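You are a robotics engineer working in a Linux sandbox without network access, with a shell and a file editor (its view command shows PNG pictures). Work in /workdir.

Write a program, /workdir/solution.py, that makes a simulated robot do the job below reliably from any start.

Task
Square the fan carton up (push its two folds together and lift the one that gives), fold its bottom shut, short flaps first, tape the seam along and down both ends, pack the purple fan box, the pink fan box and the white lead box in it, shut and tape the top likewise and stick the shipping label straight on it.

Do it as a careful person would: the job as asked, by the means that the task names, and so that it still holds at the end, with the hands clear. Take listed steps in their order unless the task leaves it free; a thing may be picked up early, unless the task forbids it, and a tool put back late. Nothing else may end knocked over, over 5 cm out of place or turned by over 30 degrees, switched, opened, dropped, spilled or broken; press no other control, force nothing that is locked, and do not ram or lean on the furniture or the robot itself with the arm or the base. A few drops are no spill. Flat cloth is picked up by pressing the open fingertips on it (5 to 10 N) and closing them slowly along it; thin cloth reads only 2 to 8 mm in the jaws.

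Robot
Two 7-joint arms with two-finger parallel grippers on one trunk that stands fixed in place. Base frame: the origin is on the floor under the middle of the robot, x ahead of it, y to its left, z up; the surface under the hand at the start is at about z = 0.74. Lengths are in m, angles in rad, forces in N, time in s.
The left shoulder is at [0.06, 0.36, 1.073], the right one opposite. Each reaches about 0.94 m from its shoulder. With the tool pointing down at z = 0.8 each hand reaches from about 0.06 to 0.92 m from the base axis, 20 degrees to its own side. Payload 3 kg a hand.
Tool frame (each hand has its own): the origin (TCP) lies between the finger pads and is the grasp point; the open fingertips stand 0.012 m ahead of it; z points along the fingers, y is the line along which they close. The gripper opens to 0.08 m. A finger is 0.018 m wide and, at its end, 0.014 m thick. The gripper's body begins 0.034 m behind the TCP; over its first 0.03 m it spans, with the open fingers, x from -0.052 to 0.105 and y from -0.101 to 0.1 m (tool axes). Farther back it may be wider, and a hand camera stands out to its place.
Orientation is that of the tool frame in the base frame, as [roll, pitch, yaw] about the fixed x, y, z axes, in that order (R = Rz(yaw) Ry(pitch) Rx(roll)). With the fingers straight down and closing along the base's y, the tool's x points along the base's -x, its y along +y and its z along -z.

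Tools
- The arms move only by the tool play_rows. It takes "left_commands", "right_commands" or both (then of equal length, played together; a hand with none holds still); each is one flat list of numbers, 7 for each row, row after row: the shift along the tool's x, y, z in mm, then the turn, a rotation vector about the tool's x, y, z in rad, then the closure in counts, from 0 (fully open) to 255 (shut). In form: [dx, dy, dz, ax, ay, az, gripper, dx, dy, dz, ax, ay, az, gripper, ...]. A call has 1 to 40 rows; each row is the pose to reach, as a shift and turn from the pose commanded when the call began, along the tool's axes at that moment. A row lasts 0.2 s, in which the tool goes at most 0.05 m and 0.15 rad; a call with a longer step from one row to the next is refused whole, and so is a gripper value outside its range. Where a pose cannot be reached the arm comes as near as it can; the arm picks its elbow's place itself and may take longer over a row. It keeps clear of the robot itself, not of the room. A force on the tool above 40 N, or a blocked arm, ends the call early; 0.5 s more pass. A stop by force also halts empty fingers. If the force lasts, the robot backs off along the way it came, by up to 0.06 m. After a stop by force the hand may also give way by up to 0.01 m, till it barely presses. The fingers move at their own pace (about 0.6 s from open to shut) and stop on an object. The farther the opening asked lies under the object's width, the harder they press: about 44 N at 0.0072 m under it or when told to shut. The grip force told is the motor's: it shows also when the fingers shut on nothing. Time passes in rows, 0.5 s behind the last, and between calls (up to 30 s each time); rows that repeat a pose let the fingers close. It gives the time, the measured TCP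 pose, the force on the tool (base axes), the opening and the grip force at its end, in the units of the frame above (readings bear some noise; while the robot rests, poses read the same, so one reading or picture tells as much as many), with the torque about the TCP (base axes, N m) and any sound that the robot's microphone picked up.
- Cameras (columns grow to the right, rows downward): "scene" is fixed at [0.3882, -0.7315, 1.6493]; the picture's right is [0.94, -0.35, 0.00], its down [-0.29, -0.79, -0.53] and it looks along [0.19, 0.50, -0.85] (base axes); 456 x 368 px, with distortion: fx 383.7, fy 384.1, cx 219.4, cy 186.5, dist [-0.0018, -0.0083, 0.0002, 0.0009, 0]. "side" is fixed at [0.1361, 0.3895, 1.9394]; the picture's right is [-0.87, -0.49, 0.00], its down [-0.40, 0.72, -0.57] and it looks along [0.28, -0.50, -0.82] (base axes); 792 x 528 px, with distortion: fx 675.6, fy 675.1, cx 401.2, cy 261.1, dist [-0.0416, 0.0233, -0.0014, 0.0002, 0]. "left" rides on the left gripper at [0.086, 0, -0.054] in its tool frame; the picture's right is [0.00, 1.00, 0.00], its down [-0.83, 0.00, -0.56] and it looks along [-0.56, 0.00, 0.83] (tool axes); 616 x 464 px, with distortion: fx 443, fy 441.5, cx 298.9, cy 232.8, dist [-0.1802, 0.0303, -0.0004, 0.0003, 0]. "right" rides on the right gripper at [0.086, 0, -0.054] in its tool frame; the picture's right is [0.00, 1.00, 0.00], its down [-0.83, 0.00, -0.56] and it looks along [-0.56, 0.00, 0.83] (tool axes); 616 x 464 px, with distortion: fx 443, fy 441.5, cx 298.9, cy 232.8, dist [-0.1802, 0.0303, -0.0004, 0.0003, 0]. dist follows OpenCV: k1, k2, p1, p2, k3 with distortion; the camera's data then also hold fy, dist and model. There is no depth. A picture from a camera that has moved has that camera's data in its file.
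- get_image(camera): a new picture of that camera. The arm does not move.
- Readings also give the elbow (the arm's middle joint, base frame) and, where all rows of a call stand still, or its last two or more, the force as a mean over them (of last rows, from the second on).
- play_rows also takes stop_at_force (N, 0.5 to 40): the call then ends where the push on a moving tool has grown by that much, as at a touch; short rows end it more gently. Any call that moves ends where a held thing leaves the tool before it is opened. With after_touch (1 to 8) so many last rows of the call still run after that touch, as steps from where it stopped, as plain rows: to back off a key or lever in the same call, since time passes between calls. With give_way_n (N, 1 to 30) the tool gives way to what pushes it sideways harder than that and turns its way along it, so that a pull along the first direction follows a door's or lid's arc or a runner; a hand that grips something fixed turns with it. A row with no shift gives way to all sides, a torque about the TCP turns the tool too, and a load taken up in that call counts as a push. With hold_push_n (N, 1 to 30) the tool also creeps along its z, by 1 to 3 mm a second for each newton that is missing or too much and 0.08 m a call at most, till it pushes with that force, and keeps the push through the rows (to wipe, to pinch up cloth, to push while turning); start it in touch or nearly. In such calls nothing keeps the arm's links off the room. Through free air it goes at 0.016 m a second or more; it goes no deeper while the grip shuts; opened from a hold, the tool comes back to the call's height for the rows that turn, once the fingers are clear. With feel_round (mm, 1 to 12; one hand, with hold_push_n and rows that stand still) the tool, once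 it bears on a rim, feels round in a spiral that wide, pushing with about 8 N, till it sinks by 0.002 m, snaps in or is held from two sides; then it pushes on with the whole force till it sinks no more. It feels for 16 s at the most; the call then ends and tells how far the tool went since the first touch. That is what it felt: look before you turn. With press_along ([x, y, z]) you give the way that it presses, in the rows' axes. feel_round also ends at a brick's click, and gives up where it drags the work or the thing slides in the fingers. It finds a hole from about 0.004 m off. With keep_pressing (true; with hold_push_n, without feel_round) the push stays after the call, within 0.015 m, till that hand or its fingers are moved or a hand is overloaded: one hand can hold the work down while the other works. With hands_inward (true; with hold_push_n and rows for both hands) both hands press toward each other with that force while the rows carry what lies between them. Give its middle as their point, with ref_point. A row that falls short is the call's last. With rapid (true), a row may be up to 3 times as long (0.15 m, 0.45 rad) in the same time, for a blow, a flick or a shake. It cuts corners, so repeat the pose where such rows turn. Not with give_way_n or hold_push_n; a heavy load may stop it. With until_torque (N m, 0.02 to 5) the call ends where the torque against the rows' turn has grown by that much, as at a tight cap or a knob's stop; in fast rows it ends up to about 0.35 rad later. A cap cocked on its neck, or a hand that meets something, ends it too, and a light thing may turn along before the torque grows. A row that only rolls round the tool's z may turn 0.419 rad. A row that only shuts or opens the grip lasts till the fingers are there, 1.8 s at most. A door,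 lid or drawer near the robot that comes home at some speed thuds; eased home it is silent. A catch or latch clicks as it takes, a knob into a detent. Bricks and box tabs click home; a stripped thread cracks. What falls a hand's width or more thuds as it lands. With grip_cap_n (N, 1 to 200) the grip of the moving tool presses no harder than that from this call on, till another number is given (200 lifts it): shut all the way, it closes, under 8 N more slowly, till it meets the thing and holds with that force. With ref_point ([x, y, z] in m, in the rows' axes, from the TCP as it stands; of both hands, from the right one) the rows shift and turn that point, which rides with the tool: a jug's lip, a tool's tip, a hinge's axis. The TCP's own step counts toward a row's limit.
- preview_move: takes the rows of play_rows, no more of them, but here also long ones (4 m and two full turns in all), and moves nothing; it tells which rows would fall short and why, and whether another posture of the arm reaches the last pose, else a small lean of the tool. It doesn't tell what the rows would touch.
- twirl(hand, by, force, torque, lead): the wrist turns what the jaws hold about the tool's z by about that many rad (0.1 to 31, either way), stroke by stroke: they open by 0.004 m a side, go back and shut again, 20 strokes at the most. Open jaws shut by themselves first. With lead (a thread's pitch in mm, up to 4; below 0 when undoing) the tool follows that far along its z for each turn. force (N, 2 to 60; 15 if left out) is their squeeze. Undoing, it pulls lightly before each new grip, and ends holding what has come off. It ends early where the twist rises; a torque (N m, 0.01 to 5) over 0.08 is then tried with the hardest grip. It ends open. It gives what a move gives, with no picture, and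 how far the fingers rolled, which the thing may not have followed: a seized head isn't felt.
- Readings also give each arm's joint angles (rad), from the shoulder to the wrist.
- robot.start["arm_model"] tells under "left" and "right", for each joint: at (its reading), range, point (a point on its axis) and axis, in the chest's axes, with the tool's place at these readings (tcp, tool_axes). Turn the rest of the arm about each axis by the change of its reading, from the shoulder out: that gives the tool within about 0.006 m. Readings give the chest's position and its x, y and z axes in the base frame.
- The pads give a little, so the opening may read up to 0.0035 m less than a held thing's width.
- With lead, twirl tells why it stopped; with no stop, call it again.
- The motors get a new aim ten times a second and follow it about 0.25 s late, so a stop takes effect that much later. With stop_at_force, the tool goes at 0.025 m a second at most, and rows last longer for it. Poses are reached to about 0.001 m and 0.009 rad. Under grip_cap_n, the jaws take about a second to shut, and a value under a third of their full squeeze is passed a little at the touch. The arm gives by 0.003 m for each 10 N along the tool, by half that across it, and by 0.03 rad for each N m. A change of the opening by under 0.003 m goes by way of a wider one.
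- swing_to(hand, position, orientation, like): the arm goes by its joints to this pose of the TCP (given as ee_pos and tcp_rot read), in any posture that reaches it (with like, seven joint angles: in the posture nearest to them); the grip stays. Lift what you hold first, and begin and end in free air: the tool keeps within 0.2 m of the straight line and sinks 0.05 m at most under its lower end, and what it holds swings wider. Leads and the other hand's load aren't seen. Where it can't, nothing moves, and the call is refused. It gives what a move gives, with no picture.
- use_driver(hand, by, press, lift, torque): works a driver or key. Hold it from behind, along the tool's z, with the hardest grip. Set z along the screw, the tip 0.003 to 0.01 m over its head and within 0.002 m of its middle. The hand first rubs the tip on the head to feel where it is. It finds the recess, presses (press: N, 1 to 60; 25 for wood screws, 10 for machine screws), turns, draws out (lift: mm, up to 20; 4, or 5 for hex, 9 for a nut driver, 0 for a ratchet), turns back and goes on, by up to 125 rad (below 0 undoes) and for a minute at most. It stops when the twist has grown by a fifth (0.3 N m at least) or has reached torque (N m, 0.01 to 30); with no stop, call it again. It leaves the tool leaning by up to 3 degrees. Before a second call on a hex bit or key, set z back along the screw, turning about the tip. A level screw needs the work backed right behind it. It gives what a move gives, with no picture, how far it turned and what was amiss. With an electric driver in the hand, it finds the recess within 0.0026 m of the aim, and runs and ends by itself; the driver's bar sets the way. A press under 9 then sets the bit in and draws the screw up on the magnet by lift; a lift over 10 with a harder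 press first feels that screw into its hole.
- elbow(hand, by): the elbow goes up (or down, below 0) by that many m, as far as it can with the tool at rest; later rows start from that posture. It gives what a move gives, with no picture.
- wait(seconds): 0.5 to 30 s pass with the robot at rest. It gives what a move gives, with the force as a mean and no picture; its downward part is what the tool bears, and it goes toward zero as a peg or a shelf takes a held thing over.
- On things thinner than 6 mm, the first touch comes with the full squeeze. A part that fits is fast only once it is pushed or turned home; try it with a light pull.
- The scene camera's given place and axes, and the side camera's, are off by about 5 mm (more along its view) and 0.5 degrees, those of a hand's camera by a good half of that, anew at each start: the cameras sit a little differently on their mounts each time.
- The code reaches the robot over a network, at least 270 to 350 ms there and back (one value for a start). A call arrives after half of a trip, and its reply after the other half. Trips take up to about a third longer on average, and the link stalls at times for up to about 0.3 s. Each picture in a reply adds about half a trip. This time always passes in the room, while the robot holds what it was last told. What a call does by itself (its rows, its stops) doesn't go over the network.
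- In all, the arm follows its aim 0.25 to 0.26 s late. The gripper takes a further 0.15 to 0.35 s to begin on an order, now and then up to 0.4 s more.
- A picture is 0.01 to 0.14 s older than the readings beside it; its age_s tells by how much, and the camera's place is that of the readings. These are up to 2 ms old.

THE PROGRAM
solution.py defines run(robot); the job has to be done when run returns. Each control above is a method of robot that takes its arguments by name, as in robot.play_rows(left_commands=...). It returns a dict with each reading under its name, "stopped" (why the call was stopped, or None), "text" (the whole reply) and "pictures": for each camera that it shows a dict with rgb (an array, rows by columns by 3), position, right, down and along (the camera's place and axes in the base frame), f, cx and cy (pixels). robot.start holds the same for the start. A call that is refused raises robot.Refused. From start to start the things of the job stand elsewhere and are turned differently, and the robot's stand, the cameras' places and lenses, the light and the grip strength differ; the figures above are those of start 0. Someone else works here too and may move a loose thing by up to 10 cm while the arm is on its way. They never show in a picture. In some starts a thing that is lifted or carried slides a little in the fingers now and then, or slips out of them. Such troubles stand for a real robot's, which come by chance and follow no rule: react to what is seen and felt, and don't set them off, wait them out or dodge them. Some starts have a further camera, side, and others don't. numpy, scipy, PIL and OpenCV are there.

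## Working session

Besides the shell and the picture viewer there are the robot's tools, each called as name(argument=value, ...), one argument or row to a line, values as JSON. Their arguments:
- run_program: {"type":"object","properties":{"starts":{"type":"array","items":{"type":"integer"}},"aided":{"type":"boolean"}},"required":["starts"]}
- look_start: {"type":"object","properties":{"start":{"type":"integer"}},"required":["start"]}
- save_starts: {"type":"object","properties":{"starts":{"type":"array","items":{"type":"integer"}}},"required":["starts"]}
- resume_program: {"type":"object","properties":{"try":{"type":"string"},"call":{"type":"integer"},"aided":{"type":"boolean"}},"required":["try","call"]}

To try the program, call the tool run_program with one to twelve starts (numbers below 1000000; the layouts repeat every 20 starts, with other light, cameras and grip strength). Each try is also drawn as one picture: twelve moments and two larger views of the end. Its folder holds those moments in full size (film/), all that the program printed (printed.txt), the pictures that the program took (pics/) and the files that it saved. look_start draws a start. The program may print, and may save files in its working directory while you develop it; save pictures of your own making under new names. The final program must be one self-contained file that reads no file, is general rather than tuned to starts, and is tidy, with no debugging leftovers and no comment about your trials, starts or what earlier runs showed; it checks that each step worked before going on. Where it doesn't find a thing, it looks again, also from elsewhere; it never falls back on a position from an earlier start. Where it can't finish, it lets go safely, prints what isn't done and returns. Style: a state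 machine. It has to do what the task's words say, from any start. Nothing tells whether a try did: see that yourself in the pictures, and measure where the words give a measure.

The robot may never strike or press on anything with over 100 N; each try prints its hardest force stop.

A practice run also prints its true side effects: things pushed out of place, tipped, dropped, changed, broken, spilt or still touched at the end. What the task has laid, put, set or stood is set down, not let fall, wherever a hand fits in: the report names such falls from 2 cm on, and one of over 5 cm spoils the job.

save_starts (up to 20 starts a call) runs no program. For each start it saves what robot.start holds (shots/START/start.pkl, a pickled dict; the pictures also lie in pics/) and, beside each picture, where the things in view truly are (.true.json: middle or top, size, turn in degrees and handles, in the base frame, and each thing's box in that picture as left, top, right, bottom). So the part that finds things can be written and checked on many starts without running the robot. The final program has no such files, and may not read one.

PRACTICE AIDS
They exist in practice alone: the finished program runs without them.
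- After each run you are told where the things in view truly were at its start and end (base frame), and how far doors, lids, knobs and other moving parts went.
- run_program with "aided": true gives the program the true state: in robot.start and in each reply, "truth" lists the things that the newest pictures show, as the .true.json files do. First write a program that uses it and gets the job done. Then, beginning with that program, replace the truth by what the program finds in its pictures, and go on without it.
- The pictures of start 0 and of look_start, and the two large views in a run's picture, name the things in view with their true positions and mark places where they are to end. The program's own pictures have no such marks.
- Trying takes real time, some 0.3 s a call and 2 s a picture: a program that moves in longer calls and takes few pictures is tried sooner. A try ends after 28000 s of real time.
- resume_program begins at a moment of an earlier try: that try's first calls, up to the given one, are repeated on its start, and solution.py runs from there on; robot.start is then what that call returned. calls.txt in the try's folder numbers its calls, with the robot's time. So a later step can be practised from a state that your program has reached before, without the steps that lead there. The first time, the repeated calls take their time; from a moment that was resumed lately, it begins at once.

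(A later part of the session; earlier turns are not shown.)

```bash
cd /workdir && python3 trace.py 051_start114 177 184 x q | cut -c1-420; python3 trace.py 051_start119 228 233 x q | cut -c1-420;  python3 trace.py 051_start119 245 256 x q | cut -c1-420; python3 trace.py 051_start119 513 517 x q | cut -c1-420; python3 trace.py 051_start119 552 554 x q | cut -c1-420;  python3 trace.py 051_start119 39 40 x q | cut -c1-420
```

```text
177 swing prepare(**together(approach, carri| R F-2,0,-0 g80 364,-391,1234 q-0.3,-0.3,-0.0,2.0,0.3,2.2,-2.7 | bbf=90 fbf=90 lbf=90 lw=89 rbf=90 c350,-104,891/-129/90 
178 swing prepare(**together(approach, carri| L F0,-0,1 g80 576,211,1184 q-0.8,-0.6,0.9,2.4,1.3,0.8,-1.2 
179 prepare(**together(approach, carri| L F1,0,0 g80 322,-88,1005 q-0.3,-1.0,1.6,2.5,1.7,0.4,-0.7 R F1,-0,-1 g80 534,-251,1003 q-0.1,0.3,0.1,1.9,0.4,1.6,-2.6 
180 move(**together(approach), speed=0| L F-0,-0,1 g80 322,-90,873 q-1.0,-0.6,2.2,2.7,0.1,-0.5,0.7 R F-0,0,0 g80 533,-252,875 q-0.1,0.5,0.2,2.0,0.4,1.3,-2.7 
181 move(*carried[0], speed=0.025, dwe| L F-8,5,2 g80 335,-100,874 q-1.1,-0.6,2.2,2.6,0.0,-0.5,0.7 R F10,-5,-0 g80 523,-243,875 q-0.1,0.4,0.2,2.0,0.4,1.3,-2.7 | bbf=90 fbf=90 lbf=90 lw=89 rbf=90 c351,-106,892/-128/90 
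182 move(**together(carried), speed=0.| L F-6,8,-0 g80 355,-90,974 q-1.4,-0.2,2.4,2.7,-0.2,-0.6,0.3 R F6,-8,-1 g80 483,-290,975 q-0.2,0.1,0.1,2.2,0.7,1.5,-2.6 | bbf=90 fbf=90 lbf=90 lw=89 rbf=90 c368,-102,992/-148/90 !!left hand out of reach, approached as far as the arm can: row 17 (row 17: joint 6 at its end (1 is at the shoulder); short by 0.003 m and 0.052 rad)
183 touch(3, **{hand: -Z * max(drop, 0| L F-6,8,-0 g80 355,-90,964 q-1.9,-0.2,2.8,2.7,-0.1,-0.6,0.1 R F7,-10,-1 g80 483,-290,958 q-0.2,0.1,0.1,2.3,0.7,1.4,-2.6 | bbf=90 fbf=90 lbf=90 lw=89 rbf=90 c368,-102,982/-148/91 !!left hand out of reach, approached as far as the arm can: row 4 (row 4: joint 3, 6 at its end (1 is at the shoulder); short by 0.006 m and 0.017 rad)
184 touch(3, **{hand: -Z * max(drop, 0| L F-7,9,-1 g80 355,-91,958 q-1.9,-0.2,2.8,2.7,-0.1,-0.6,0.1 R F6,-8,-1 g80 483,-290,948 q-0.2,0.2,0.1,2.3,0.7,1.4,-2.6 | bbf=90 fbf=90 lbf=90 lw=89 rbf=90 c368,-103,976/-148/93 !!left hand out of reach, approached as far as the arm can: row 3 (row 3: joint 3, 6 at its end (1 is at the shoulder); short by 0.006 m and 0.017 rad)
228 swing prepare(**together(approach, carri| R F-0,0,0 g80 362,-383,1233 q-0.2,-0.3,-0.1,2.0,0.3,2.2,-2.7 | bbf=90 fbf=90 ftf=3 lbf=90 lw=88 rbf=90 c345,-95,891/-128/90 
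229 swing prepare(**together(approach, carri| L F0,0,0 g80 577,213,1184 q-0.8,-0.6,0.9,2.4,1.3,0.8,-1.2 
230 prepare(**together(approach, carri| L F0,-0,0 g80 316,-82,1002 q-0.3,-1.0,1.6,2.5,1.7,0.4,-0.6 R F0,-1,0 g80 531,-240,1002 q-0.1,0.3,0.1,1.9,0.4,1.6,-2.6 
231 move(**together(approach), speed=0| L F-0,-0,0 g80 317,-80,872 q-0.3,-1.6,1.9,2.5,2.2,0.7,-0.5 R F-0,-1,0 g80 530,-241,873 q-0.1,0.5,0.1,2.0,0.4,1.3,-2.7 
232 move(*carried[0], speed=0.025, dwe| L F-2,0,-0 g80 325,-88,873 q-0.3,-1.7,1.8,2.5,2.2,0.8,-0.5 R F2,-1,0 g80 516,-230,873 q-0.0,0.4,0.1,2.1,0.5,1.3,-2.7 | bbf=90 fbf=90 ftf=3 lbf=90 lw=88 rbf=90 c342,-94,891/-127/90 !!left hand out of reach, approached as far as the arm can: row 4 (row 4: the arm would meet the robot's body; short by 0.008 m and 0.0 rad)
233 grip(**{hand: min(gap(hand) + 0.01| L F-3,0,0 g80 325,-88,873 q-0.3,-1.7,1.8,2.5,2.2,0.8,-0.5 R F4,-2,1 g80 516,-230,873 q-0.0,0.4,0.1,2.1,0.5,1.3,-2.7 
245 swing prepare(**together(approach, carri| L F0,0,-0 g80 578,213,1184 q-0.8,-0.6,0.9,2.4,1.3,0.8,-1.2 | bbf=90 fbf=90 lbf=90 lw=88 rbf=90 c342,-94,891/-128/90 
246 prepare(**together(approach, carri| L F-0,-0,-1 g80 316,-83,1004 q-0.3,-1.0,1.6,2.5,1.7,0.4,-0.6 R F0,-0,-0 g80 530,-238,1006 q-0.1,0.2,0.1,1.9,0.4,1.6,-2.6 
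247 move(**together(approach), speed=0| L F0,0,-0 g80 315,-80,873 q-1.0,-0.6,2.2,2.7,0.1,-0.5,0.7 R F0,0,0 g80 529,-238,872 q-0.1,0.5,0.1,2.0,0.4,1.3,-2.7 
248 move(*carried[0], speed=0.025, dwe| L F-7,5,1 g80 326,-90,873 q-1.0,-0.6,2.2,2.6,0.1,-0.5,0.7 R F8,-5,-1 g80 517,-229,873 q-0.1,0.4,0.2,2.1,0.4,1.3,-2.7 | bbf=90 fbf=90 lbf=90 lw=88 rbf=90 c342,-96,892/-127/90 
249 move(**together(carried), speed=0.| L F-5,6,-0 g80 351,-82,974 q-1.3,-0.2,2.3,2.7,-0.2,-0.6,0.2 R F4,-6,0 g80 480,-282,975 q-0.2,0.1,0.1,2.3,0.7,1.5,-2.6 | bbf=90 fbf=90 lbf=90 lw=88 rbf=90 c363,-95,994/-148/90 !!left hand out of reach, approached as far as the arm can: row 17 (row 17: joint 6 at its end (1 is at the shoulder); short by 0.004 m and 0.052 rad)
250 touch(3, **{hand: -Z * max(drop, 0| L F-6,8,-1 g80 351,-83,965 q-1.8,-0.1,2.8,2.7,-0.0,-0.6,0.1 R F6,-8,-1 g80 481,-283,960 q-0.2,0.1,0.1,2.3,0.7,1.4,-2.6 | bbf=90 fbf=90 lbf=90 lw=88 rbf=90 c363,-97,984/-147/91 !!left hand out of reach, approached as far as the arm can: row 4 (row 4: joint 3, 6 at its end (1 is at the shoulder); short by 0.006 m and 0.017 rad)
251 touch(3, **{hand: -Z * max(drop, 0| L F-6,8,-0 g80 351,-84,959 q-1.8,-0.2,2.8,2.7,-0.0,-0.6,0.1 R F6,-8,-1 g80 482,-283,947 q-0.2,0.2,0.1,2.3,0.7,1.4,-2.6 | bbf=90 fbf=90 lbf=90 lw=88 rbf=90 c364,-97,978/-147/93 !!left hand out of reach, approached as far as the arm can: row 3 (row 3: joint 3, 6 at its end (1 is at the shoulder); short by 0.006 m and 0.017 rad)
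252 touch(3, **{hand: -Z * max(drop, 0| L F-5,8,0 g80 351,-84,950 q-1.9,-0.2,2.8,2.7,-0.1,-0.6,0.1 R F7,-8,-0 g80 481,-282,932 q-0.2,0.2,0.1,2.3,0.7,1.4,-2.6 | bbf=90 fbf=90 lbf=90 lw=88 rbf=90 c364,-98,968/-148/94 !!left hand out of reach, approached as far as the arm can: row 4 (row 4: joint 3, 6 at its end (1 is at the shoulder); short by 0.005 m and 0.017 rad)
253 touch(3, **{hand: -Z * max(drop, 0| L F-2,2,-1 g80 352,-84,943 q-1.9,-0.2,2.8,2.7,-0.1,-0.6,0.1 R F1,-1,0 g80 482,-283,926 q-0.2,0.2,0.1,2.3,0.7,1.4,-2.6 | bbf=90 fbf=90 lbf=90 lw=88 rbf=90 c363,-96,914/-146/91 !!left hand out of reach, approached as far as the arm can: row 3 (row 3: joint 3, 6 at its end (1 is at the shoulder); short by 0.005 m and 0.017 rad) TOUCH
254 touch(3, **{hand: -Z * max(drop, 0| L F-2,2,-0 g80 351,-84,942 q-1.9,-0.2,2.8,2.7,-0.1,-0.6,0.1 R F1,-2,1 g80 481,-283,924 q-0.2,0.2,0.1,2.3,0.7,1.4,-2.6 | bbf=90 fbf=90 lbf=90 lw=88 rbf=90 c363,-96,912/-147/91 TOUCH
255 grip(**{hand: min(gap(hand) + 0.01| L F-2,3,-0 g80 351,-84,942 q-1.9,-0.2,2.8,2.7,-0.1,-0.6,0.1 R F1,-3,-0 g80 481,-283,924 q-0.2,0.2,0.1,2.3,0.7,1.4,-2.6 | bbf=90 fbf=90 lbf=90 lw=88 rbf=90 c363,-96,911/-147/91 
256 retreat(*free)| L F1,-0,-0 g80 339,-66,972 q-1.8,-0.0,2.8,2.8,-0.0,-0.5,0.0 R F-0,0,-0 g80 492,-304,954 q-0.2,0.2,0.1,2.2,0.6,1.5,-2.6 | bbf=90 fbf=90 lbf=90 lw=88 rbf=90 c348,-101,891/-151/90 
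513 swing prepare(**together(approach, carri| L F-2,1,0 g80 574,232,1172 q-0.4,-0.4,0.6,2.4,0.9,0.6,-0.9 | bbf=90 btf=90 fbf=90 ftf=90 lbf=90 ltf=90 lw=88 rbf=90 rtf=90 c279,-38,792/59/90 
514 prepare(**together(approach, carri| L F-1,-1,0 g80 255,-18,962 q0.0,-0.7,1.5,2.8,1.4,0.1,-0.2 R F1,0,-0 g80 483,-155,964 q0.0,0.2,0.2,2.1,0.5,1.4,-2.5 
515 move(**together(approach), speed=0| L F-0,0,0 g80 256,-19,835 q-0.3,-1.1,2.0,2.6,2.2,0.3,-0.7 R F0,0,-1 g80 485,-156,836 q0.0,0.5,0.2,2.1,0.4,1.1,-2.6 
516 move(*carried[0], speed=0.025, dwe| L F-9,6,0 g80 269,-28,834 q-0.3,-1.2,2.0,2.6,2.2,0.4,-0.6 R F8,-5,-1 g80 472,-148,836 q0.1,0.4,0.3,2.2,0.5,1.1,-2.6 | bbf=90 btf=90 fbf=90 ftf=90 lbf=90 ltf=90 lw=88 rbf=90 rtf=90 c281,-39,792/59/90 
517 move(**together(carried), speed=0.| L F-2,7,-1 g80 362,-34,834 q-0.6,-1.7,1.8,2.6,2.5,1.4,-1.4 R F2,-6,-3 g80 430,-262,835 q-0.1,0.2,0.2,2.6,1.0,0.8,-2.6 | bbf=90 btf=90 fbf=90 ftf=90 lbf=90 ltf=90 lw=88 rbf=90 rtf=90 c363,-51,792/17/90 !!left hand out of reach, approached as far as the arm can: row 13 (row 13: the arm would meet the robot's body; short by 0.009 m and 0.052 rad)
552 bear(12, 0.008, right=-Z)| R F-4,-3,16 g0 427,-93,860 q-0.2,0.3,0.7,2.4,0.4,0.7,-2.3 | bbf=90 btf=90 fbf=90 ftf=90 lbf=90 ltf=90 lw=88 rbf=90 rtf=90 c362,-52,792/17/90 
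553 grip(left=0.024)| L F0,-1,1 g24 332,-119,886 q0.9,0.4,0.4,2.2,-1.1,1.0,0.8 R F-4,-3,15 g0 427,-93,860 q-0.2,0.3,0.7,2.4,0.4,0.7,-2.3 
554 move(left=stages['leave'], speed=0| L F0,0,1 g24 296,-132,885 q0.9,0.4,0.4,2.1,-1.1,1.1,0.8 R F-4,-4,16 g0 427,-93,860 q-0.2,0.3,0.7,2.4,0.4,0.7,-2.3 !!left hand out of reach, approached as far as the arm can: row 6 (row 6: the arm would meet the other arm; short by 0.007 m and 0.0 rad)
39 move(**together(standing_up(place,| L F1,14,-2 g40 375,-44,763 q1.1,0.5,-0.2,2.2,-0.1,0.6,-0.6 R F-3,-12,5 g40 320,-472,848 q0.3,-0.3,-0.9,3.0,-1.1,0.5,-1.0 | lw=30 c361,-171,745/-97/2 
40 move(**together(standing_up(place,| L F3,11,-1 g40 374,-45,772 q1.1,0.5,-0.1,2.2,-0.1,0.5,-0.7 R F-2,-12,5 g40 320,-470,855 q0.4,-0.4,-0.9,3.0,-1.1,0.5,-1.0 | lw=35 c361,-172,750/-97/4 !!right hand out of reach, approached as far as the arm can: row 1 (row 1: the arm would meet the robot's body; short by 0.004 m and 0.017 rad)
```

```bash
cd /workdir && python3 trace.py 051_start100 376 381 x | cut -c1-260; python3 trace.py 051_start100 430 434 x | cut -c1-160; python3 trace.py 051_start105 374 378 x | cut -c1-260; for s in 108 112 113 115 103 102 106 119; do python3 trace.py 051_start$s 300 600 x | grep "shifted(aim\['left'\], Z" | head -1| cut -c1-120; done;  python3 trace.py 051_start100 343 350 x | cut -c1-200
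```

```text
376 depth += bear(8, 0.025, lambda: fo| L F-1,2,13 g80 470,-282,859 R F-0,1,2 g22 627,-234,1036 | bbf=90 btf=90 fbf=90 ftf=90 lbf=90 ltf=90 lw=88 rbf=90 rtf=90 c497,-166,792/17/90 !!heard: rip
377 depth += bear(8, 0.025, lambda: fo| L F-2,2,12 g80 470,-282,859 R F0,1,3 g22 627,-234,1036 
378 move(right=gun_pose(along, ROLLER | L F-0,2,12 g80 470,-282,859 R F1,1,6 g22 584,-247,1036 !!heard: rip
379 move(right=gun_pose(along, ROLLER | L F-1,1,12 g80 470,-282,859 R F0,-1,6 g22 546,-258,1035 !!heard: rip
380 move(left=[shifted(aim['left'], Z | L F-1,0,2 g80 473,-201,860 R F0,0,-3 g22 547,-258,1036 !!stopped in row 8 (left hand): the force on the tool passed its limit at 40 N (the readings are from after the stop); the commanded pose is now the measured one
381 shift(right=np.clip(force('right')| R F-0,-0,-3 g22 547,-257,1040 
430 move(right=[gun_pose(-OUTER_LENGTH| L F-3,2,13 g80 473,-201,860 R F0,0,-5 g22 637,-231,1038 | bbf=90 btf=89 fbf=90 ftf=90 lbf=90 ltf=90 lw=88 rbf=90 rtf=90 
431 move(right=gun_pose(along, ROLLER | L F-2,4,13 g80 473,-201,860 R F0,-0,-5 g22 627,-234,1040 
432 depth += bear(8, 0.025, lambda: fo| L F-2,2,12 g80 473,-201,860 R F1,1,-4 g22 627,-234,1037 
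433 depth += bear(8, 0.025, lambda: fo| L F-2,2,13 g80 473,-201,860 R F-1,-1,2 g22 627,-234,1036 !!heard: rip
434 move(right=gun_pose(along, ROLLER | L F-1,3,12 g80 473,-201,859 R F0,1,9 g22 583,-248,1036 | bbf=90 btf=90 fbf=90 ftf=90 lbf=90 ltf=90 lw=88 rbf=90 rtf=90 c
374 depth += bear(8, 0.025, lambda: fo| L F-2,2,11 g80 359,-183,859 R F1,0,3 g22 466,-59,1035 | bbf=90 btf=90 fbf=90 ftf=90 lbf=90 ltf=90 lw=88 rbf=90 rtf=90 c321,-71,792/50/90 !!heard: rip
375 move(right=gun_pose(along, ROLLER | L F-2,2,10 g80 359,-183,859 R F0,1,3 g22 436,-94,1035 !!heard: rip
376 move(right=gun_pose(along, ROLLER | L F-2,2,11 g80 359,-183,859 R F1,0,4 g22 409,-124,1035 !!heard: rip
377 move(left=[shifted(aim['left'], Z | L F0,-0,1 g80 320,-113,859 !!stopped in row 8 (left hand): the force on the tool passed its limit at 40 N (the readings are from after the stop); the commanded pose is now the measured one
378 shift(right=np.clip(force('right')| R F0,-0,-4 g22 409,-123,1040 
373 move(left=[shifted(aim['left'], Z | L F-0,0,-0 g80 348,-24,860 R F2,2,9 g22 437,-40,1034 
386 move(left=[shifted(aim['left'], Z | L F1,-0,1 g80 387,-92,861 R F0,1,5 g22 476,-103,1034 
379 move(left=[shifted(aim['left'], Z | L F0,0,0 g80 394,-151,860 R F0,1,6 g22 478,-181,1033 
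358 move(left=[shifted(aim['left'], Z | L F-1,1,0 g80 374,-107,861 R F0,0,7 g22 464,-119,1034 
394 move(left=[shifted(aim['left'], Z | L F0,-0,0 g80 419,-235,861 R F0,0,3 g22 493,-280,1034 
390 move(left=[shifted(aim['left'], Z | L F0,-0,0 g80 479,-82,861 R F1,0,3 g22 557,-133,1036 
397 move(left=[shifted(aim['left'], Z | L F1,-0,2 g80 469,-88,859 R F1,0,8 g22 545,-137,1033 
458 move(left=[shifted(aim['left'], Z | L F1,0,0 g80 286,-79,860 R F1,1,8 g22 375,-78,1034 
343 prepare(**{hand: [p] for hand, p i| L F-2,4,13 g80 470,-282,859 R F0,0,-0 g80 398,-587,1192 | bbf=90 btf=90 fbf=90 ftf=90 lbf=90 ltf=90 lw=88 rbf=90 rtf=90 c497,-165,792/17/90 
344 swing prepare(**{hand: [p] for hand, p i| L F-2,4,13 g80 470,-282,859 R F-1,-1,-1 g80 480,-557,1173 
345 prepare(**{hand: [p] for hand, p i| L F-2,4,13 g80 470,-282,859 R F0,1,-1 g80 511,-404,1205 
347 prepare(clear_of, **paths)| L F-3,5,13 g80 470,-282,859 R F0,-0,0 g56 479,-555,1173 
348 swing prepare(clear_of, **paths)| L F-2,4,13 g80 470,-282,859 R F-0,-1,0 g56 479,-559,1173 
349 prepare(clear_of, **paths)| L F-2,4,13 g80 470,-282,859 R F-0,-1,-0 g56 499,-744,1028 
```

```bash
cd /workdir && wc -l core.py things.py sight.py eyes.py job.py dev.py fake.py fakejob.py && cat mk.sh && cat dev.py && cat exp_drop.py && cat edit51.py | head -30
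```

```text
   400 core.py
   103 things.py
   297 sight.py
   144 eyes.py
   854 job.py
    84 dev.py
   110 fake.py
    81 fakejob.py
  2073 total
#!/bin/bash
cd /workdir
{ cat ${SRC:-core.py things.py sight.py eyes.py job.py}; if [ -n "$1" ]; then echo "REPLAY=('$(basename $(ls -d runs/$1*))',$2)"; else echo "REPLAY=None"; fi; echo "LENIENT=${LENIENT:-0}"; echo "FORCED='${FORCED}'"; echo "EXPERIMENT='${EXP}'"; [ -n "$EXP" ] && cat $EXP; cat dev.py; } > solution.py
python3 -m py_compile solution.py

_run=run
def run(robot):
    import pickle, builtins, sys, linecache, traceback
    np.set_printoptions(precision=4, suppress=True, linewidth=160)
    class Proxy:
        def __init__(s):
            s.Refused=robot.Refused; s.old=[]; s.f=open('log.pkl','wb'); s.n=0; s.truth={}
            if REPLAY:
                with open('/workdir/runs/%s/log.pkl'%REPLAY[0],'rb') as f:
                    for i in range(REPLAY[1]+1): s.old.append(pickle.load(f))
                s.start=pickle.loads(s.old[0][2])
            else:
                s.start=robot.start
                if 'arm_model' not in s.start: s.start=dict(s.start,arm_model=pickle.load(open('/workdir/shots/6/start.pkl','rb'))['arm_model'])
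            s.keep('start',{},s.start)
        def keep(s,name,kw,r):
            f=sys._getframe(2); where=[]
            while f:
                if type(f.f_locals.get('self')).__name__ not in('Hands','Arm') and f.f_code.co_name not in('run','<module>','attempt','att','wrapped','g') and f.f_globals is globals(): where.append((f.f_code.co_name,f.f_lineno))
                f=f.f_back
            if isinstance(r,dict):
                for t in r.get('truth',[]): s.truth[t['name']]=t
            pickle.dump((name,dict(kw,where=where),pickle.dumps(r)),s.f); s.f.flush()
        def __getattr__(s,name):
            def call(**kw):
                s.n+=1
                if s.n<len(s.old):
                    nm,k,r=s.old[s.n]; r=pickle.loads(r)
                    if nm!=name: raise SystemExit('replay diverged at %d: %s was %s'%(s.n,name,nm))
                    for a in kw:
                        if a.endswith('commands') and (a not in k or len(k[a])!=len(kw[a]) or np.abs(np.array(k[a])-kw[a]).max()>0.05): _print('replay differs at',s.n)
                else:
                    try: r=getattr(robot,name)(**kw)
                    except robot.Refused as e: r=str(e)
                s.keep(name,kw,r)
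                if isinstance(r,str): raise robot.Refused(r)
                return r
            return call
    _print=builtins.print
    px=Proxy()
    def quiet(*a,**k):
        if px.n>=len(px.old): _print('#%d'%px.n,*a,**k)
    globals()['print']=quiet
    _find=Shape.find; notes=open('finds.pkl','wb')
    def find(s,pictures,guess,*a,**k):
        r=_find(s,pictures,guess,*a,**k); f=sys._getframe(1)
        pickle.dump((px.n,f.f_code.co_name,f.f_locals.get('name','carton'),np.array(guess),r,dict(px.truth)),notes); notes.flush()
        return r
    Shape.find=find
    if LENIENT:
        def lenient(ok,why):
            if not ok: print('WARN',why)
        globals()['require']=lenient
    def watch(name,forced):
        f=getattr(Eyes,name)
        def g(*a):
            r=f(*a); print('  ',name,r)
            return forced if name in FORCED else r
        setattr(Eyes,name,g)
    watch('gun_attitude',0); watch('taped',True); watch('inside',True); watch('label_on',0)
    _hp=handle_pivot
    def hp(*a): r=_hp(*a); print('   pivot %.1f'%r); return r
    globals()['handle_pivot']=hp
    _att=attempt
    def att(action):
        def wrapped():
            try: return action()
            except Exception as e:
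                if not isinstance(e,(Trouble,robot.Refused)): print(traceback.format_exc()[-600:])
                raise
        wrapped.__name__=action.__name__
        return _att(wrapped)
    globals()['attempt']=att
    def quiet(*a,**k):
        if len(a)==1 and hasattr(Job,str(a[0])): open('states.txt','a').write('%d %s\n'%(px.n,a[0]))
        else: _print('#%d'%px.n,*a,**k)
    globals()['print']=quiet
    if EXPERIMENT and np.allclose(px.start['left_ee_pos'],[0.4873,0.2007,1.0363],atol=0.004): return experiment(px)
    try: _run(px)
    except (Trouble,robot.Refused) as e:
        print('ABORT',e)
        try: px.get_image(camera='side')
        except robot.Refused: pass
def experiment(robot):
    job=Job(robot); hands=job.hands; job.survey(); job.carton=job.station(RIM_UPRIGHT); hands.park('left')
    def on_edge():
        job.take_gun(); side=heading(270)
        def at(up,lean): return pose((job.gun_home[0]+.17,job.gun_home[1]+.06,TABLE+ROLLER+up),rotation(side,lean)@axes(side,-Z))@GUN_GRIP
        hands.go_home('right'); hands.move(right=job.gun_aloft(),speed=.1,spin=.4)
        hands.prepare(right=[at(.12,50),at(.002,66),shifted(at(0,66),side*.06)]); hands.move(right=at(.002,66),speed=.06)
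        job.put_down=None; hands.grip(right=.045); hands.shift(right=side*.05,speed=.05); hands.shift(right=Z*.2)
    def drop(h):
        def dropping():
            job.take_gun(); hands.shift(right=Z*h); job.put_down=None; hands.grip(right=.0225,squeeze=3); hands.grip(right=.05)
        return dropping
    for make in (on_edge,drop(.12),on_edge,drop(.07)):
        print('---',make.__name__); attempt(make); attempt(job.let_go)
        for _ in range(4):
            r,ok=attempt(job.recover_gun); t=robot.truth.get('red tape gun',{}); print('recover',r and r.__name__,job.eyes.places.get('handle'),t.get('centre'),t.get('yaw'),t.get('tilt'))
            if not ok: attempt(job.let_go)
            if r==job.check_tape: break
    print(job.eyes.gun_attitude(),job.eyes.places['gun'],job.gun_home)
import re
def sub(f,a,b,n=1):
    s=open(f).read(); assert s.count(a)==n,(f,a,s.count(a)); open(f,'w').write(s.replace(a,b))
def between(f,a,b,new):
    s=open(f).read(); i=s.index(a); j=s.index(b,i); open(f,'w').write(s[:i]+new+s[j:])
if __name__=='__main__':
    between('core.py',"    def swing(self, hand, goal, posture):","        angles = (Rot",'''    def swing(self, hand, goal, posture):
        """Go to a pose and posture by the joints; in two halves, if the robot finds no way in one."""
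        if posture is None:
            raise Trouble('the %s arm has no posture for its next step' % hand)
        try:
            self._swing(hand, goal, posture)
        except self.robot.Refused:
            half_way = (posture + self.reply[hand + '_joint angles']) / 2
            (place,), (turn,), _, _ = self.arms[hand].chain(half_way[None])
            self._swing(hand, pose(place, turn), half_way)
            self._swing(hand, goal, posture)

    def _swing(self, hand, goal, posture):
''')
    sub('things.py',"HANDLE_OVERTURNED = HANDLE * [1, -1, 1] - Z * 0.008\n","BARE_HANDLE = block(0.118, 0.023, 0.033, 0.005)     # what shows of it when the gun lies wrongly\nHANDLE_TO_ROLL = 0.131          # from the middle of that\n")
    sub('sight.py',"'overturned gun': Shape.rigid('red', HANDLE_OVERTURNED),","'handle': Shape.rigid('red', BARE_HANDLE),")
    sub('eyes.py',"180 if 'gun' in name else 90","180 if name == 'gun' else 90")
    between('eyes.py',"    def gun_overturned(self):","    def unmoved(",'''    def gun_attitude(self):
        """Find the gun, and tell how it lies. Unless it is upright, only the roll tells its handle's ends apart."""
        def tape(place, start, end):
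            return self.latest[0].share('tape', placed(np.linspace(start, end, 24) + X * HANDLE_TO_ROLL, lying(place)))

        if self.search('right', self.places['gun'], 'gun', 'handle') == 'gun':
            return 'upright'
```

```bash
cd /workdir && cat core.py
```

```text
from collections import Counter
from contextlib import suppress
from itertools import product

import cv2
import numpy as np
from scipy.ndimage import binary_fill_holes
from scipy.spatial.transform import Rotation

# ---------------------------------------------------------------------------
# Geometry. Lengths are in metres, angles in degrees, poses are 4 x 4 matrices.
# ---------------------------------------------------------------------------

X, Y, Z = np.eye(3)
norm = np.linalg.norm
inv = np.linalg.inv


def cos(angle):
    return np.cos(np.radians(angle))


def sin(angle):
    return np.sin(np.radians(angle))


def unit(v):
    return np.asarray(v, float) / norm(v)


def heading(angle):
    """The level unit vector at this bearing."""
    return np.array([cos(angle), sin(angle), 0.0])


def bearing(v):
    return np.degrees(np.arctan2(v[1], v[0]))


def wrap(angle, period=360):
    return (angle + period / 2) % period - period / 2


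def rotation(axis, angle):
    return Rotation.from_rotvec(unit(axis) * np.radians(angle)).as_matrix()


def axes(along, side):
    """The orientation whose z is `along` and whose x lies towards `side`."""
    z = unit(along)
    x = unit(side - z * (side @ z))
    return np.column_stack([x, np.cross(z, x), z])


def leaning(side, angle, camera):
    """Fingers down, the camera towards `camera`, then the wrist leant over towards `side`."""
    return rotation(np.cross(Z, side), angle) @ axes(-Z, camera)


def pose(point=(0, 0, 0), turn=np.eye(3), at=(0, 0, 0)):
    """The pose with orientation `turn` that puts its own point `at` on `point`."""
    result = np.eye(4)
    result[:3, :3] = turn
    result[:3, 3] = np.asarray(point, float) - turn @ np.asarray(at, float)
    return result


def placed(points, p):
    return np.asarray(points) @ p[:3, :3].T + p[:3, 3]


def shifted(p, by):
    return pose(p[:3, 3] + by, p[:3, :3])


def turned(p, axis, angle, about):
    return pose(about, rotation(axis, angle), about) @ p


def step_between(a, b):
    """Shift and rotation vector from pose a to pose b, in the axes of a."""
    return a[:3, :3].T @ (b[:3, 3] - a[:3, 3]), Rotation.from_matrix(a[:3, :3].T @ b[:3, :3]).as_rotvec()


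def blend(a, b, share):
    shift, turn = step_between(a, b)
    return a @ pose(shift * share, Rotation.from_rotvec(turn * share).as_matrix())


def resample(paths, longest, widest):
    """Cut paths that are played together into equal numbers of small steps."""
    rows = [[] for _ in paths]
    for k in range(1, max(map(len, paths))):
        legs = [(path[min(k - 1, len(path) - 1)], path[min(k, len(path) - 1)]) for path in paths]
        steps = [step_between(*leg) for leg in legs]
        count = max(1, int(np.ceil(max(max(norm(d) / longest, norm(a) / widest) for d, a in steps) - 1e-6)))
        for row, leg in zip(rows, legs):
            row += [blend(*leg, i / count) for i in range(1, count + 1)]
    return rows


class Trouble(Exception):
    """A step did not work."""


# ---------------------------------------------------------------------------
# The arms
# ---------------------------------------------------------------------------

HANDS = ('left', 'right')
TIP = 0.012                     # the fingertips, ahead of the tool's origin
FINGER_WIDTH, FINGER_THICKNESS = 0.018, 0.014
WIDE_OPEN = 0.08
WRIST, CAMERA = (0, 0, -0.207), (0.10, 0, -0.07)   # in the tool's frame
HOME = {'left': (0.46, 0.30, 1.33), 'right': (0.48, -0.46, 1.35)}   # of the wrists, where the hands are free to turn
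PARKED = {'left': (0.36, 0.58, 1.40), 'right': (0.38, -0.56, 1.40)}  # and where they are out of each other's way
SAFE_HEIGHT = 1.07              # of the tool, over all that stands on the table
PLAN_STEP = (0.04, 0.2)         # metres and radians between the poses of a plan
FIXED_BALLS = 5                 # how many of an arm's balls lie in its foot and shoulder
HAND_BALLS = np.array([(0, -0.07, -0.07, 0.035), (0, 0.07, -0.07, 0.035), (*CAMERA, 0.02), (0.045, 0.045, -0.13, 0.03),
                       (0, 0, -0.14, 0.046), (0, 0, -0.2, 0.05), (0, 0, -0.245, 0.045)])    # they fill it out: centre, radius


def other(hand):
    return HANDS[hand == 'left']


def hand_balls(*poses):
    return np.vstack([np.column_stack([placed(HAND_BALLS[:, :3], p), HAND_BALLS[:, 3]]) for p in poses])


def gaps(arms, balls):
    """How far each of many arms is from the nearest of these balls."""
    return (norm(arms[:, :, None, :3] - balls[:, :3], axis=3) - arms[:, :, None, 3] - balls[:, 3]).min((1, 2))


class Arm:
    """Kinematics of one arm, worked for many postures at a time."""

    def __init__(self, start, hand):
        model = start['arm_model'][hand]
        chest = pose(start['chest position'], np.array(start['chest axes']).T)
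        self.rest = np.array(model['at'])
        self.low, self.high = np.array(model['range']).T
        self.low[3] = 0.5       # the elbow is straight here
        self.points = np.array(model['point']) @ chest[:3, :3].T + chest[:3, 3]
        self.axes = np.array([unit(a) for a in np.array(model['axis']) @ chest[:3, :3].T])
        tool = np.array(model['tool_axes'])
        self.tool = chest @ pose(model['tcp'], axes(tool[2], tool[0]))
        self.skew = np.cross(np.eye(3), self.axes[:, None])
        self.shoulder = self.points[0]
        self.overhang = CAMERA  # the point of the hand or its load that stands out most, in the tool's frame

    def chain(self, joints):
        """Tool position, tool orientation, joint points and joint axes of each posture."""
        change = (joints - self.rest)[..., None, None]
        turns = np.eye(3) + np.sin(change) * self.skew + (1 - np.cos(change)) * (self.skew @ self.skew)
        turn, shift = np.tile(np.eye(3), (len(joints), 1, 1)), 0
        points, directions = np.empty((2, len(joints), 7, 3))
        for i in range(7):
            points[:, i] = turn @ self.points[i] + shift
            directions[:, i] = turn @ self.axes[i]
            turn = turn @ turns[:, i]
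            shift = points[:, i] - turn @ self.points[i]
        return turn @ self.tool[:3, 3] + shift, turn @ self.tool[:3, :3], points, directions

    def solve(self, joints, goal, rounds, moving=np.ones(7)):
        """Bring each posture to the pose with the least joint motion, as the robot does."""
        for _ in range(rounds):
            place, turn, points, directions = self.chain(joints)
            twist = Rotation.from_matrix(goal[:3, :3] @ turn.transpose(0, 2, 1)).as_rotvec()
            error = np.hstack([goal[:3, 3] - place, 0.3 * twist])
            levers = np.dstack([np.cross(directions, place[:, None] - points), 0.3 * directions]) * moving[:, None]
            square = levers.transpose(0, 2, 1) @ levers + 1e-4 * np.eye(6)
            change = (levers @ np.linalg.solve(square, error[..., None]))[..., 0]
            change /= np.maximum(1, np.abs(change).max(1, keepdims=True) / 0.5)
            joints = np.clip(joints + change, self.low, self.high)
        return joints, norm(error, axis=1), points, directions

    def balls(self, points, directions):
        """Balls that fill out the arm in each posture, from its foot to the wrist."""
        shoulder, upper, elbow, wrist = points[:, 0], points[:, 2], points[:, 3], points[:, 4]
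        forearm, inward = -np.sign(self.shoulder[1]) * directions[:, 4:6].transpose(1, 0, 2)
        balls = [*[(shoulder - Z * down, 0.065) for down in (0.2, 0.1)],
                 *[(shoulder + directions[:, 1] * out, 0.072) for out in (-0.07, 0, 0.07)],
                 *[(shoulder + (upper - shoulder) * share, 0.065) for share in (0.35, 0.65, 1)], (elbow, 0.09),
                 *[(wrist - forearm * back + inward * out, radius) for back, out, radius in
                   ((0.3, 0, 0.06), (0.22, 0.01, 0.06), (0.14, 0.07, 0.035), (0.07, 0.085, 0.035), (0, 0.08, 0.042), (0, 0, 0.053))]]
        return np.stack([np.column_stack([centre, np.full(len(centre), radius)]) for centre, radius in balls], axis=1)

    def best_posture(self, rows, obstacles):
        """The posture from which these poses follow best, the strain of it, and the arm's balls at each pose.

        Strain grows as joints near their ends, and as the arm nears each pose's obstacles or what its hand carries,
        and as the elbow sinks, swings round or sticks out.
        """
        seeds = np.array([[0, 0.2, swivel, 2, twist, 1.2, roll] for swivel in np.linspace(-1.8, 1.8, 13)
                          for twist in (-2, -0.7, 0.7, 2) for roll in (-2.6, -0.8, 1)])
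        first, error, _, _ = self.solve(seeds, rows[0], 25, moving=np.array([1, 1, 0, 1, 1, 1, 1]))
        first = first[error < 1e-3]
        if not len(first):
            return None, np.inf, [np.empty((0, 4))] * len(rows)
        joints = first = first[np.unique(first.round(1), axis=0, return_index=True)[1]]
        worst, trail = np.zeros((8, len(first))), []
        for goal, others in zip(rows, obstacles):
            joints, error, points, directions = self.solve(joints, goal, 3)
            margin = np.minimum(joints - self.low, self.high - joints).min(1)
            elbow, wrist, arm = points[:, 3], points[:, 4], self.balls(points, directions)
            own_room = gaps(arm[:, :12], np.array([[*placed(self.overhang, goal), 0]]))
            sideways = np.cross(wrist - self.shoulder, Z)
            swung = abs(((elbow - self.shoulder) * sideways).sum(1)) / norm(sideways, axis=1)
            worst = np.maximum(worst, [1 - margin / 0.45, error / 0.004, (0.08 - gaps(arm, others)) / 0.04, (0.07 - own_room) / 0.03,
                                       (self.shoulder[2] + 0.12 - elbow[:, 2]) / 0.2, swung / 0.35, abs(joints - first)[:, 2] - 1.5,
                                       (abs(elbow[:, 1]) - np.maximum(0.56, abs(wrist[:, 1]))) / 0.06])
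            trail.append(arm)
        strain = (worst ** 2).sum(0) + 0.03 * first[:, 2] ** 2 + 0.01 * first[:, 4] ** 2
        best = np.argmin(strain)
        return first[best], strain[best], [arm[best] for arm in trail]


class Hands:
    """Both hands: what they were last told, what they read, and the moves that the job is made of."""

    def __init__(self, robot):
        self.robot = robot
        self.reply = robot.start
        self.arms = {hand: Arm(robot.start, hand) for hand in HANDS}
        self.aim = {hand: self.measured(hand) for hand in HANDS}
        self.opening = {hand: self.gap(hand) for hand in HANDS}
        self.home = dict(HOME)
        self.heard = []

    def measured(self, hand):
        turn = Rotation.from_euler('xyz', self.reply[hand + '_tcp_rot']).as_matrix()
        return pose(self.reply[hand + '_ee_pos'], turn)

    def force(self, hand):
        return np.array(self.reply[hand + '_force'])

    def torque(self, hand):
        return np.array(self.reply[hand + '_moment'])

    def gap(self, hand):
        return self.reply[hand + '_finger_gap']

    def holds(self, hand, width):
        return max(width - 0.004, 0.0015) < self.gap(hand) < width + 0.004

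    def wait(self, seconds):
        self.reply = self.robot.wait(seconds=seconds)

    def move(self, left=None, right=None, speed=0.2, spin=0.65, dwell=0, **options):
        """Take either hand or both through a pose or a list of poses. Tells whether a touch ended it."""
        goals = {hand: path for hand, path in zip(HANDS, (left, right)) if path is not None}
        paths = [[self.aim[hand]] + (path if isinstance(path, list) else [path]) for hand, path in goals.items()]
        rows = [row + row[-1:] * dwell for row in resample(paths, speed * 0.2, spin * 0.2)]
        for first in range(0, len(rows[0]), 40):
            if self._play({hand: row[first:first + 40] for hand, row in zip(goals, rows)}, options):
                return True
        return False

    def _play(self, rows, options):
        commands = {}
        for hand, poses in rows.items():
            closure = round(255 * float(np.clip(1 - self.opening[hand] / WIDE_OPEN, 0, 1)))
            steps = [step_between(self.aim[hand], p) for p in poses]
            commands[hand + '_commands'] = [float(v) for d, a in steps for v in (*(d * 1000), *a, closure)]
        self.reply = self.robot.play_rows(**commands, **options)
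        stopped, text = self.reply['stopped'], self.reply['text']
        self.heard += self.reply.get('heard', '').split(', ')
        touched = bool(stopped) and 'as much as was asked' in text
        for hand, poses in rows.items():
            if touched:
                way = poses[-1][:3, 3] - self.aim[hand][:3, 3]
                gone = (self.measured(hand)[:3, 3] - self.aim[hand][:3, 3]) @ way / max(way @ way, 1e-9)
                self.aim[hand] = blend(self.aim[hand], poses[-1], gone)
            else:
                self.aim[hand] = poses[-1]
        if stopped:
            self.settle(*(set(HANDS) - set(rows)))
        if (stopped and not touched) or 'out of reach' in text or 'leant' in text:
            self.settle(*(HANDS if 'is now the measured one' in text else rows))
            raise Trouble('a move was cut short: %s' % (stopped or 'out of reach'))
        return touched

    def settle(self, *hands):
        """Count further moves from where the hands really are."""
        for hand in hands:
            self.aim[hand] = self.measured(hand)

    def shift(self, left=None, right=None, **options):
        """Move either hand or both by a vector."""
        goals = {hand: shifted(self.aim[hand], by) for hand, by in zip(HANDS, (left, right)) if by is not None}
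        return self.move(**goals, **options)

    def touch(self, force, left=None, right=None):
        """Move on by a vector, at the most, until something is met. Tells whether it was."""
        return self.shift(left, right, speed=0.02, stop_at_force=force)

    def bear(self, force, reach, push=None, stiffness=2500, **ways):
        """Move either hand or both on along their ways till they push with this force. Tells how far that was.

        Unlike a touch, this leaves the other hand's push as it is.
        """
        gone = 0
        while gone < reach:
            missing = force - (push() if push else np.mean([-self.force(hand) @ way for hand, way in ways.items()]))
            if missing < min(0.12 * force, 1.5):
                return gone
            step = min(missing / stiffness, reach - gone + 1e-4)
            self.shift(**{hand: way * step for hand, way in ways.items()}, speed=0.03, dwell=2)
            gone += step
        raise Trouble('nothing to press on for: %s' % ' and '.join(ways))

    def grip(self, left=None, right=None, squeeze=200):
        """Set the opening of either hand or both, standing still."""
        hands = {hand: gap for hand, gap in zip(HANDS, (left, right)) if gap is not None}
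        self.opening.update(hands)
        self.move(**{hand: self.aim[hand] for hand in hands}, dwell=2, grip_cap_n=squeeze)

    def round_trips(self, paths):
        """The poses in which the hands go from home along their paths, in step, and back."""
        length = max(map(len, paths.values()))
        trips = [[pose(self.home[hand], path[0][:3, :3], WRIST), *path, *path[-1:] * (length - len(path)),
                  pose(self.home[hand], path[-1][:3, :3], WRIST)] for hand, path in paths.items()]
        return {hand: trip[:1] + rows for hand, trip, rows in zip(paths, trips, resample(trips, *PLAN_STEP))}

    def plan(self, clear_of=(), later=(), **paths):
        """For each hand: its pose at home, the posture to begin its path in, and the strain.

        A single hand keeps clear of the resting arm, and of that hand's poses `clear_of`.
        Its path goes on through the poses `later`, by which time that arm has left.
        """
        trips, plans = self.round_trips({hand: [*path, *later] for hand, path in paths.items()}), {}
        if len(paths) == 1:
            (hand, rows), = trips.items()
            resting = self.arms[other(hand)]
            arm, = resting.balls(*resting.chain(np.array([self.reply[other(hand) + '_joint angles']]))[2:])
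            early = len(resample([[rows[0], *paths[hand]]], *PLAN_STEP)[0]) if later else len(rows)
            obstacles = [np.vstack([arm if k <= early else arm[:FIXED_BALLS], hand_balls(self.aim[other(hand)], *clear_of)])
                         for k in range(len(rows))]
            return {hand: (rows[0], *self.arms[hand].best_posture(rows, obstacles)[:2])}
        trail = [np.empty((0, 4))] * len(trips['left'])
        for hand in ('right', 'left', 'right'):
            obstacles = [np.vstack([arm, hand_balls(p)]) for arm, p in zip(trail, trips[other(hand)])]
            posture, strain, trail = self.arms[hand].best_posture(trips[hand], obstacles)
            plans[hand] = (trips[hand][0], posture, strain)
        return plans

    def strain(self, hand, path):
        """How hard a path is for one arm while the other is parked."""
        rows = self.round_trips({hand: path})[hand]
        return self.arms[hand].best_posture(rows, [np.array([[*PARKED[other(hand)], 0.1]])] * len(rows))[1]

    def park(self, hand):
        self.prepare(**{hand: [pose(PARKED[hand], axes(-Z, -X), WRIST)]})

    def go_home(self, *hands):
        self.move(**{hand: pose(self.home[hand], self.aim[hand][:3, :3], WRIST) for hand in hands})

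    def retreat(self, *hands):
        """Back off, rise and go home, as far as each can be done; where no straight way leads home, swing there."""
        with suppress(Trouble):
            self.shift(**{hand: Z * 0.01 - self.aim[hand][:3, 2] * 0.03 for hand in hands}, speed=0.05)
        with suppress(Trouble):
            self.shift(**{hand: Z * np.clip(SAFE_HEIGHT - self.aim[hand][2, 3], 0.001, 0.25) for hand in hands}, speed=0.1)
        try:
            self.go_home(*hands)
        except Trouble:
            for hand in hands:
                goal = pose(self.home[hand], axes(-Z, -X), WRIST)
                self.swing(hand, goal, self.plan(**{hand: [goal]})[hand][1])

    def prepare(self, clear_of=(), later=(), **paths):
        """By way of home, bring each hand to the first pose of its path, in a posture that suits all of it."""
        self.go_home(*paths)
        for hand, (home, posture, _) in self.plan(clear_of, later, **paths).items():
            self.swing(hand, home, posture)
        self.move(**{hand: path[0] for hand, path in paths.items()}, dwell=2)

    def swing(self, hand, goal, posture):
        """Go to a pose and posture by the joints; in two halves, if the robot finds no way in one."""
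        if posture is None:
            raise Trouble('the %s arm has no posture for its next step' % hand)
        try:
            self._swing(hand, goal, posture)
        except self.robot.Refused:
            half_way = (posture + self.reply[hand + '_joint angles']) / 2
            (place,), (turn,), _, _ = self.arms[hand].chain(half_way[None])
            self._swing(hand, pose(place, turn), half_way)
            self._swing(hand, goal, posture)

    def _swing(self, hand, goal, posture):
        angles = (Rotation.from_rotvec([1e-4, 2e-4, 0]) * Rotation.from_matrix(goal[:3, :3])).as_euler('xyz')
        self.reply = self.robot.swing_to(hand=hand, position=goal[:3, 3].tolist(), orientation=angles.tolist(),
                                         like=posture.tolist())
        self.aim[hand] = goal
        if self.reply['stopped']:
            self.settle(*HANDS)
            raise Trouble('a swing was cut short: %s' % self.reply['stopped'])
```

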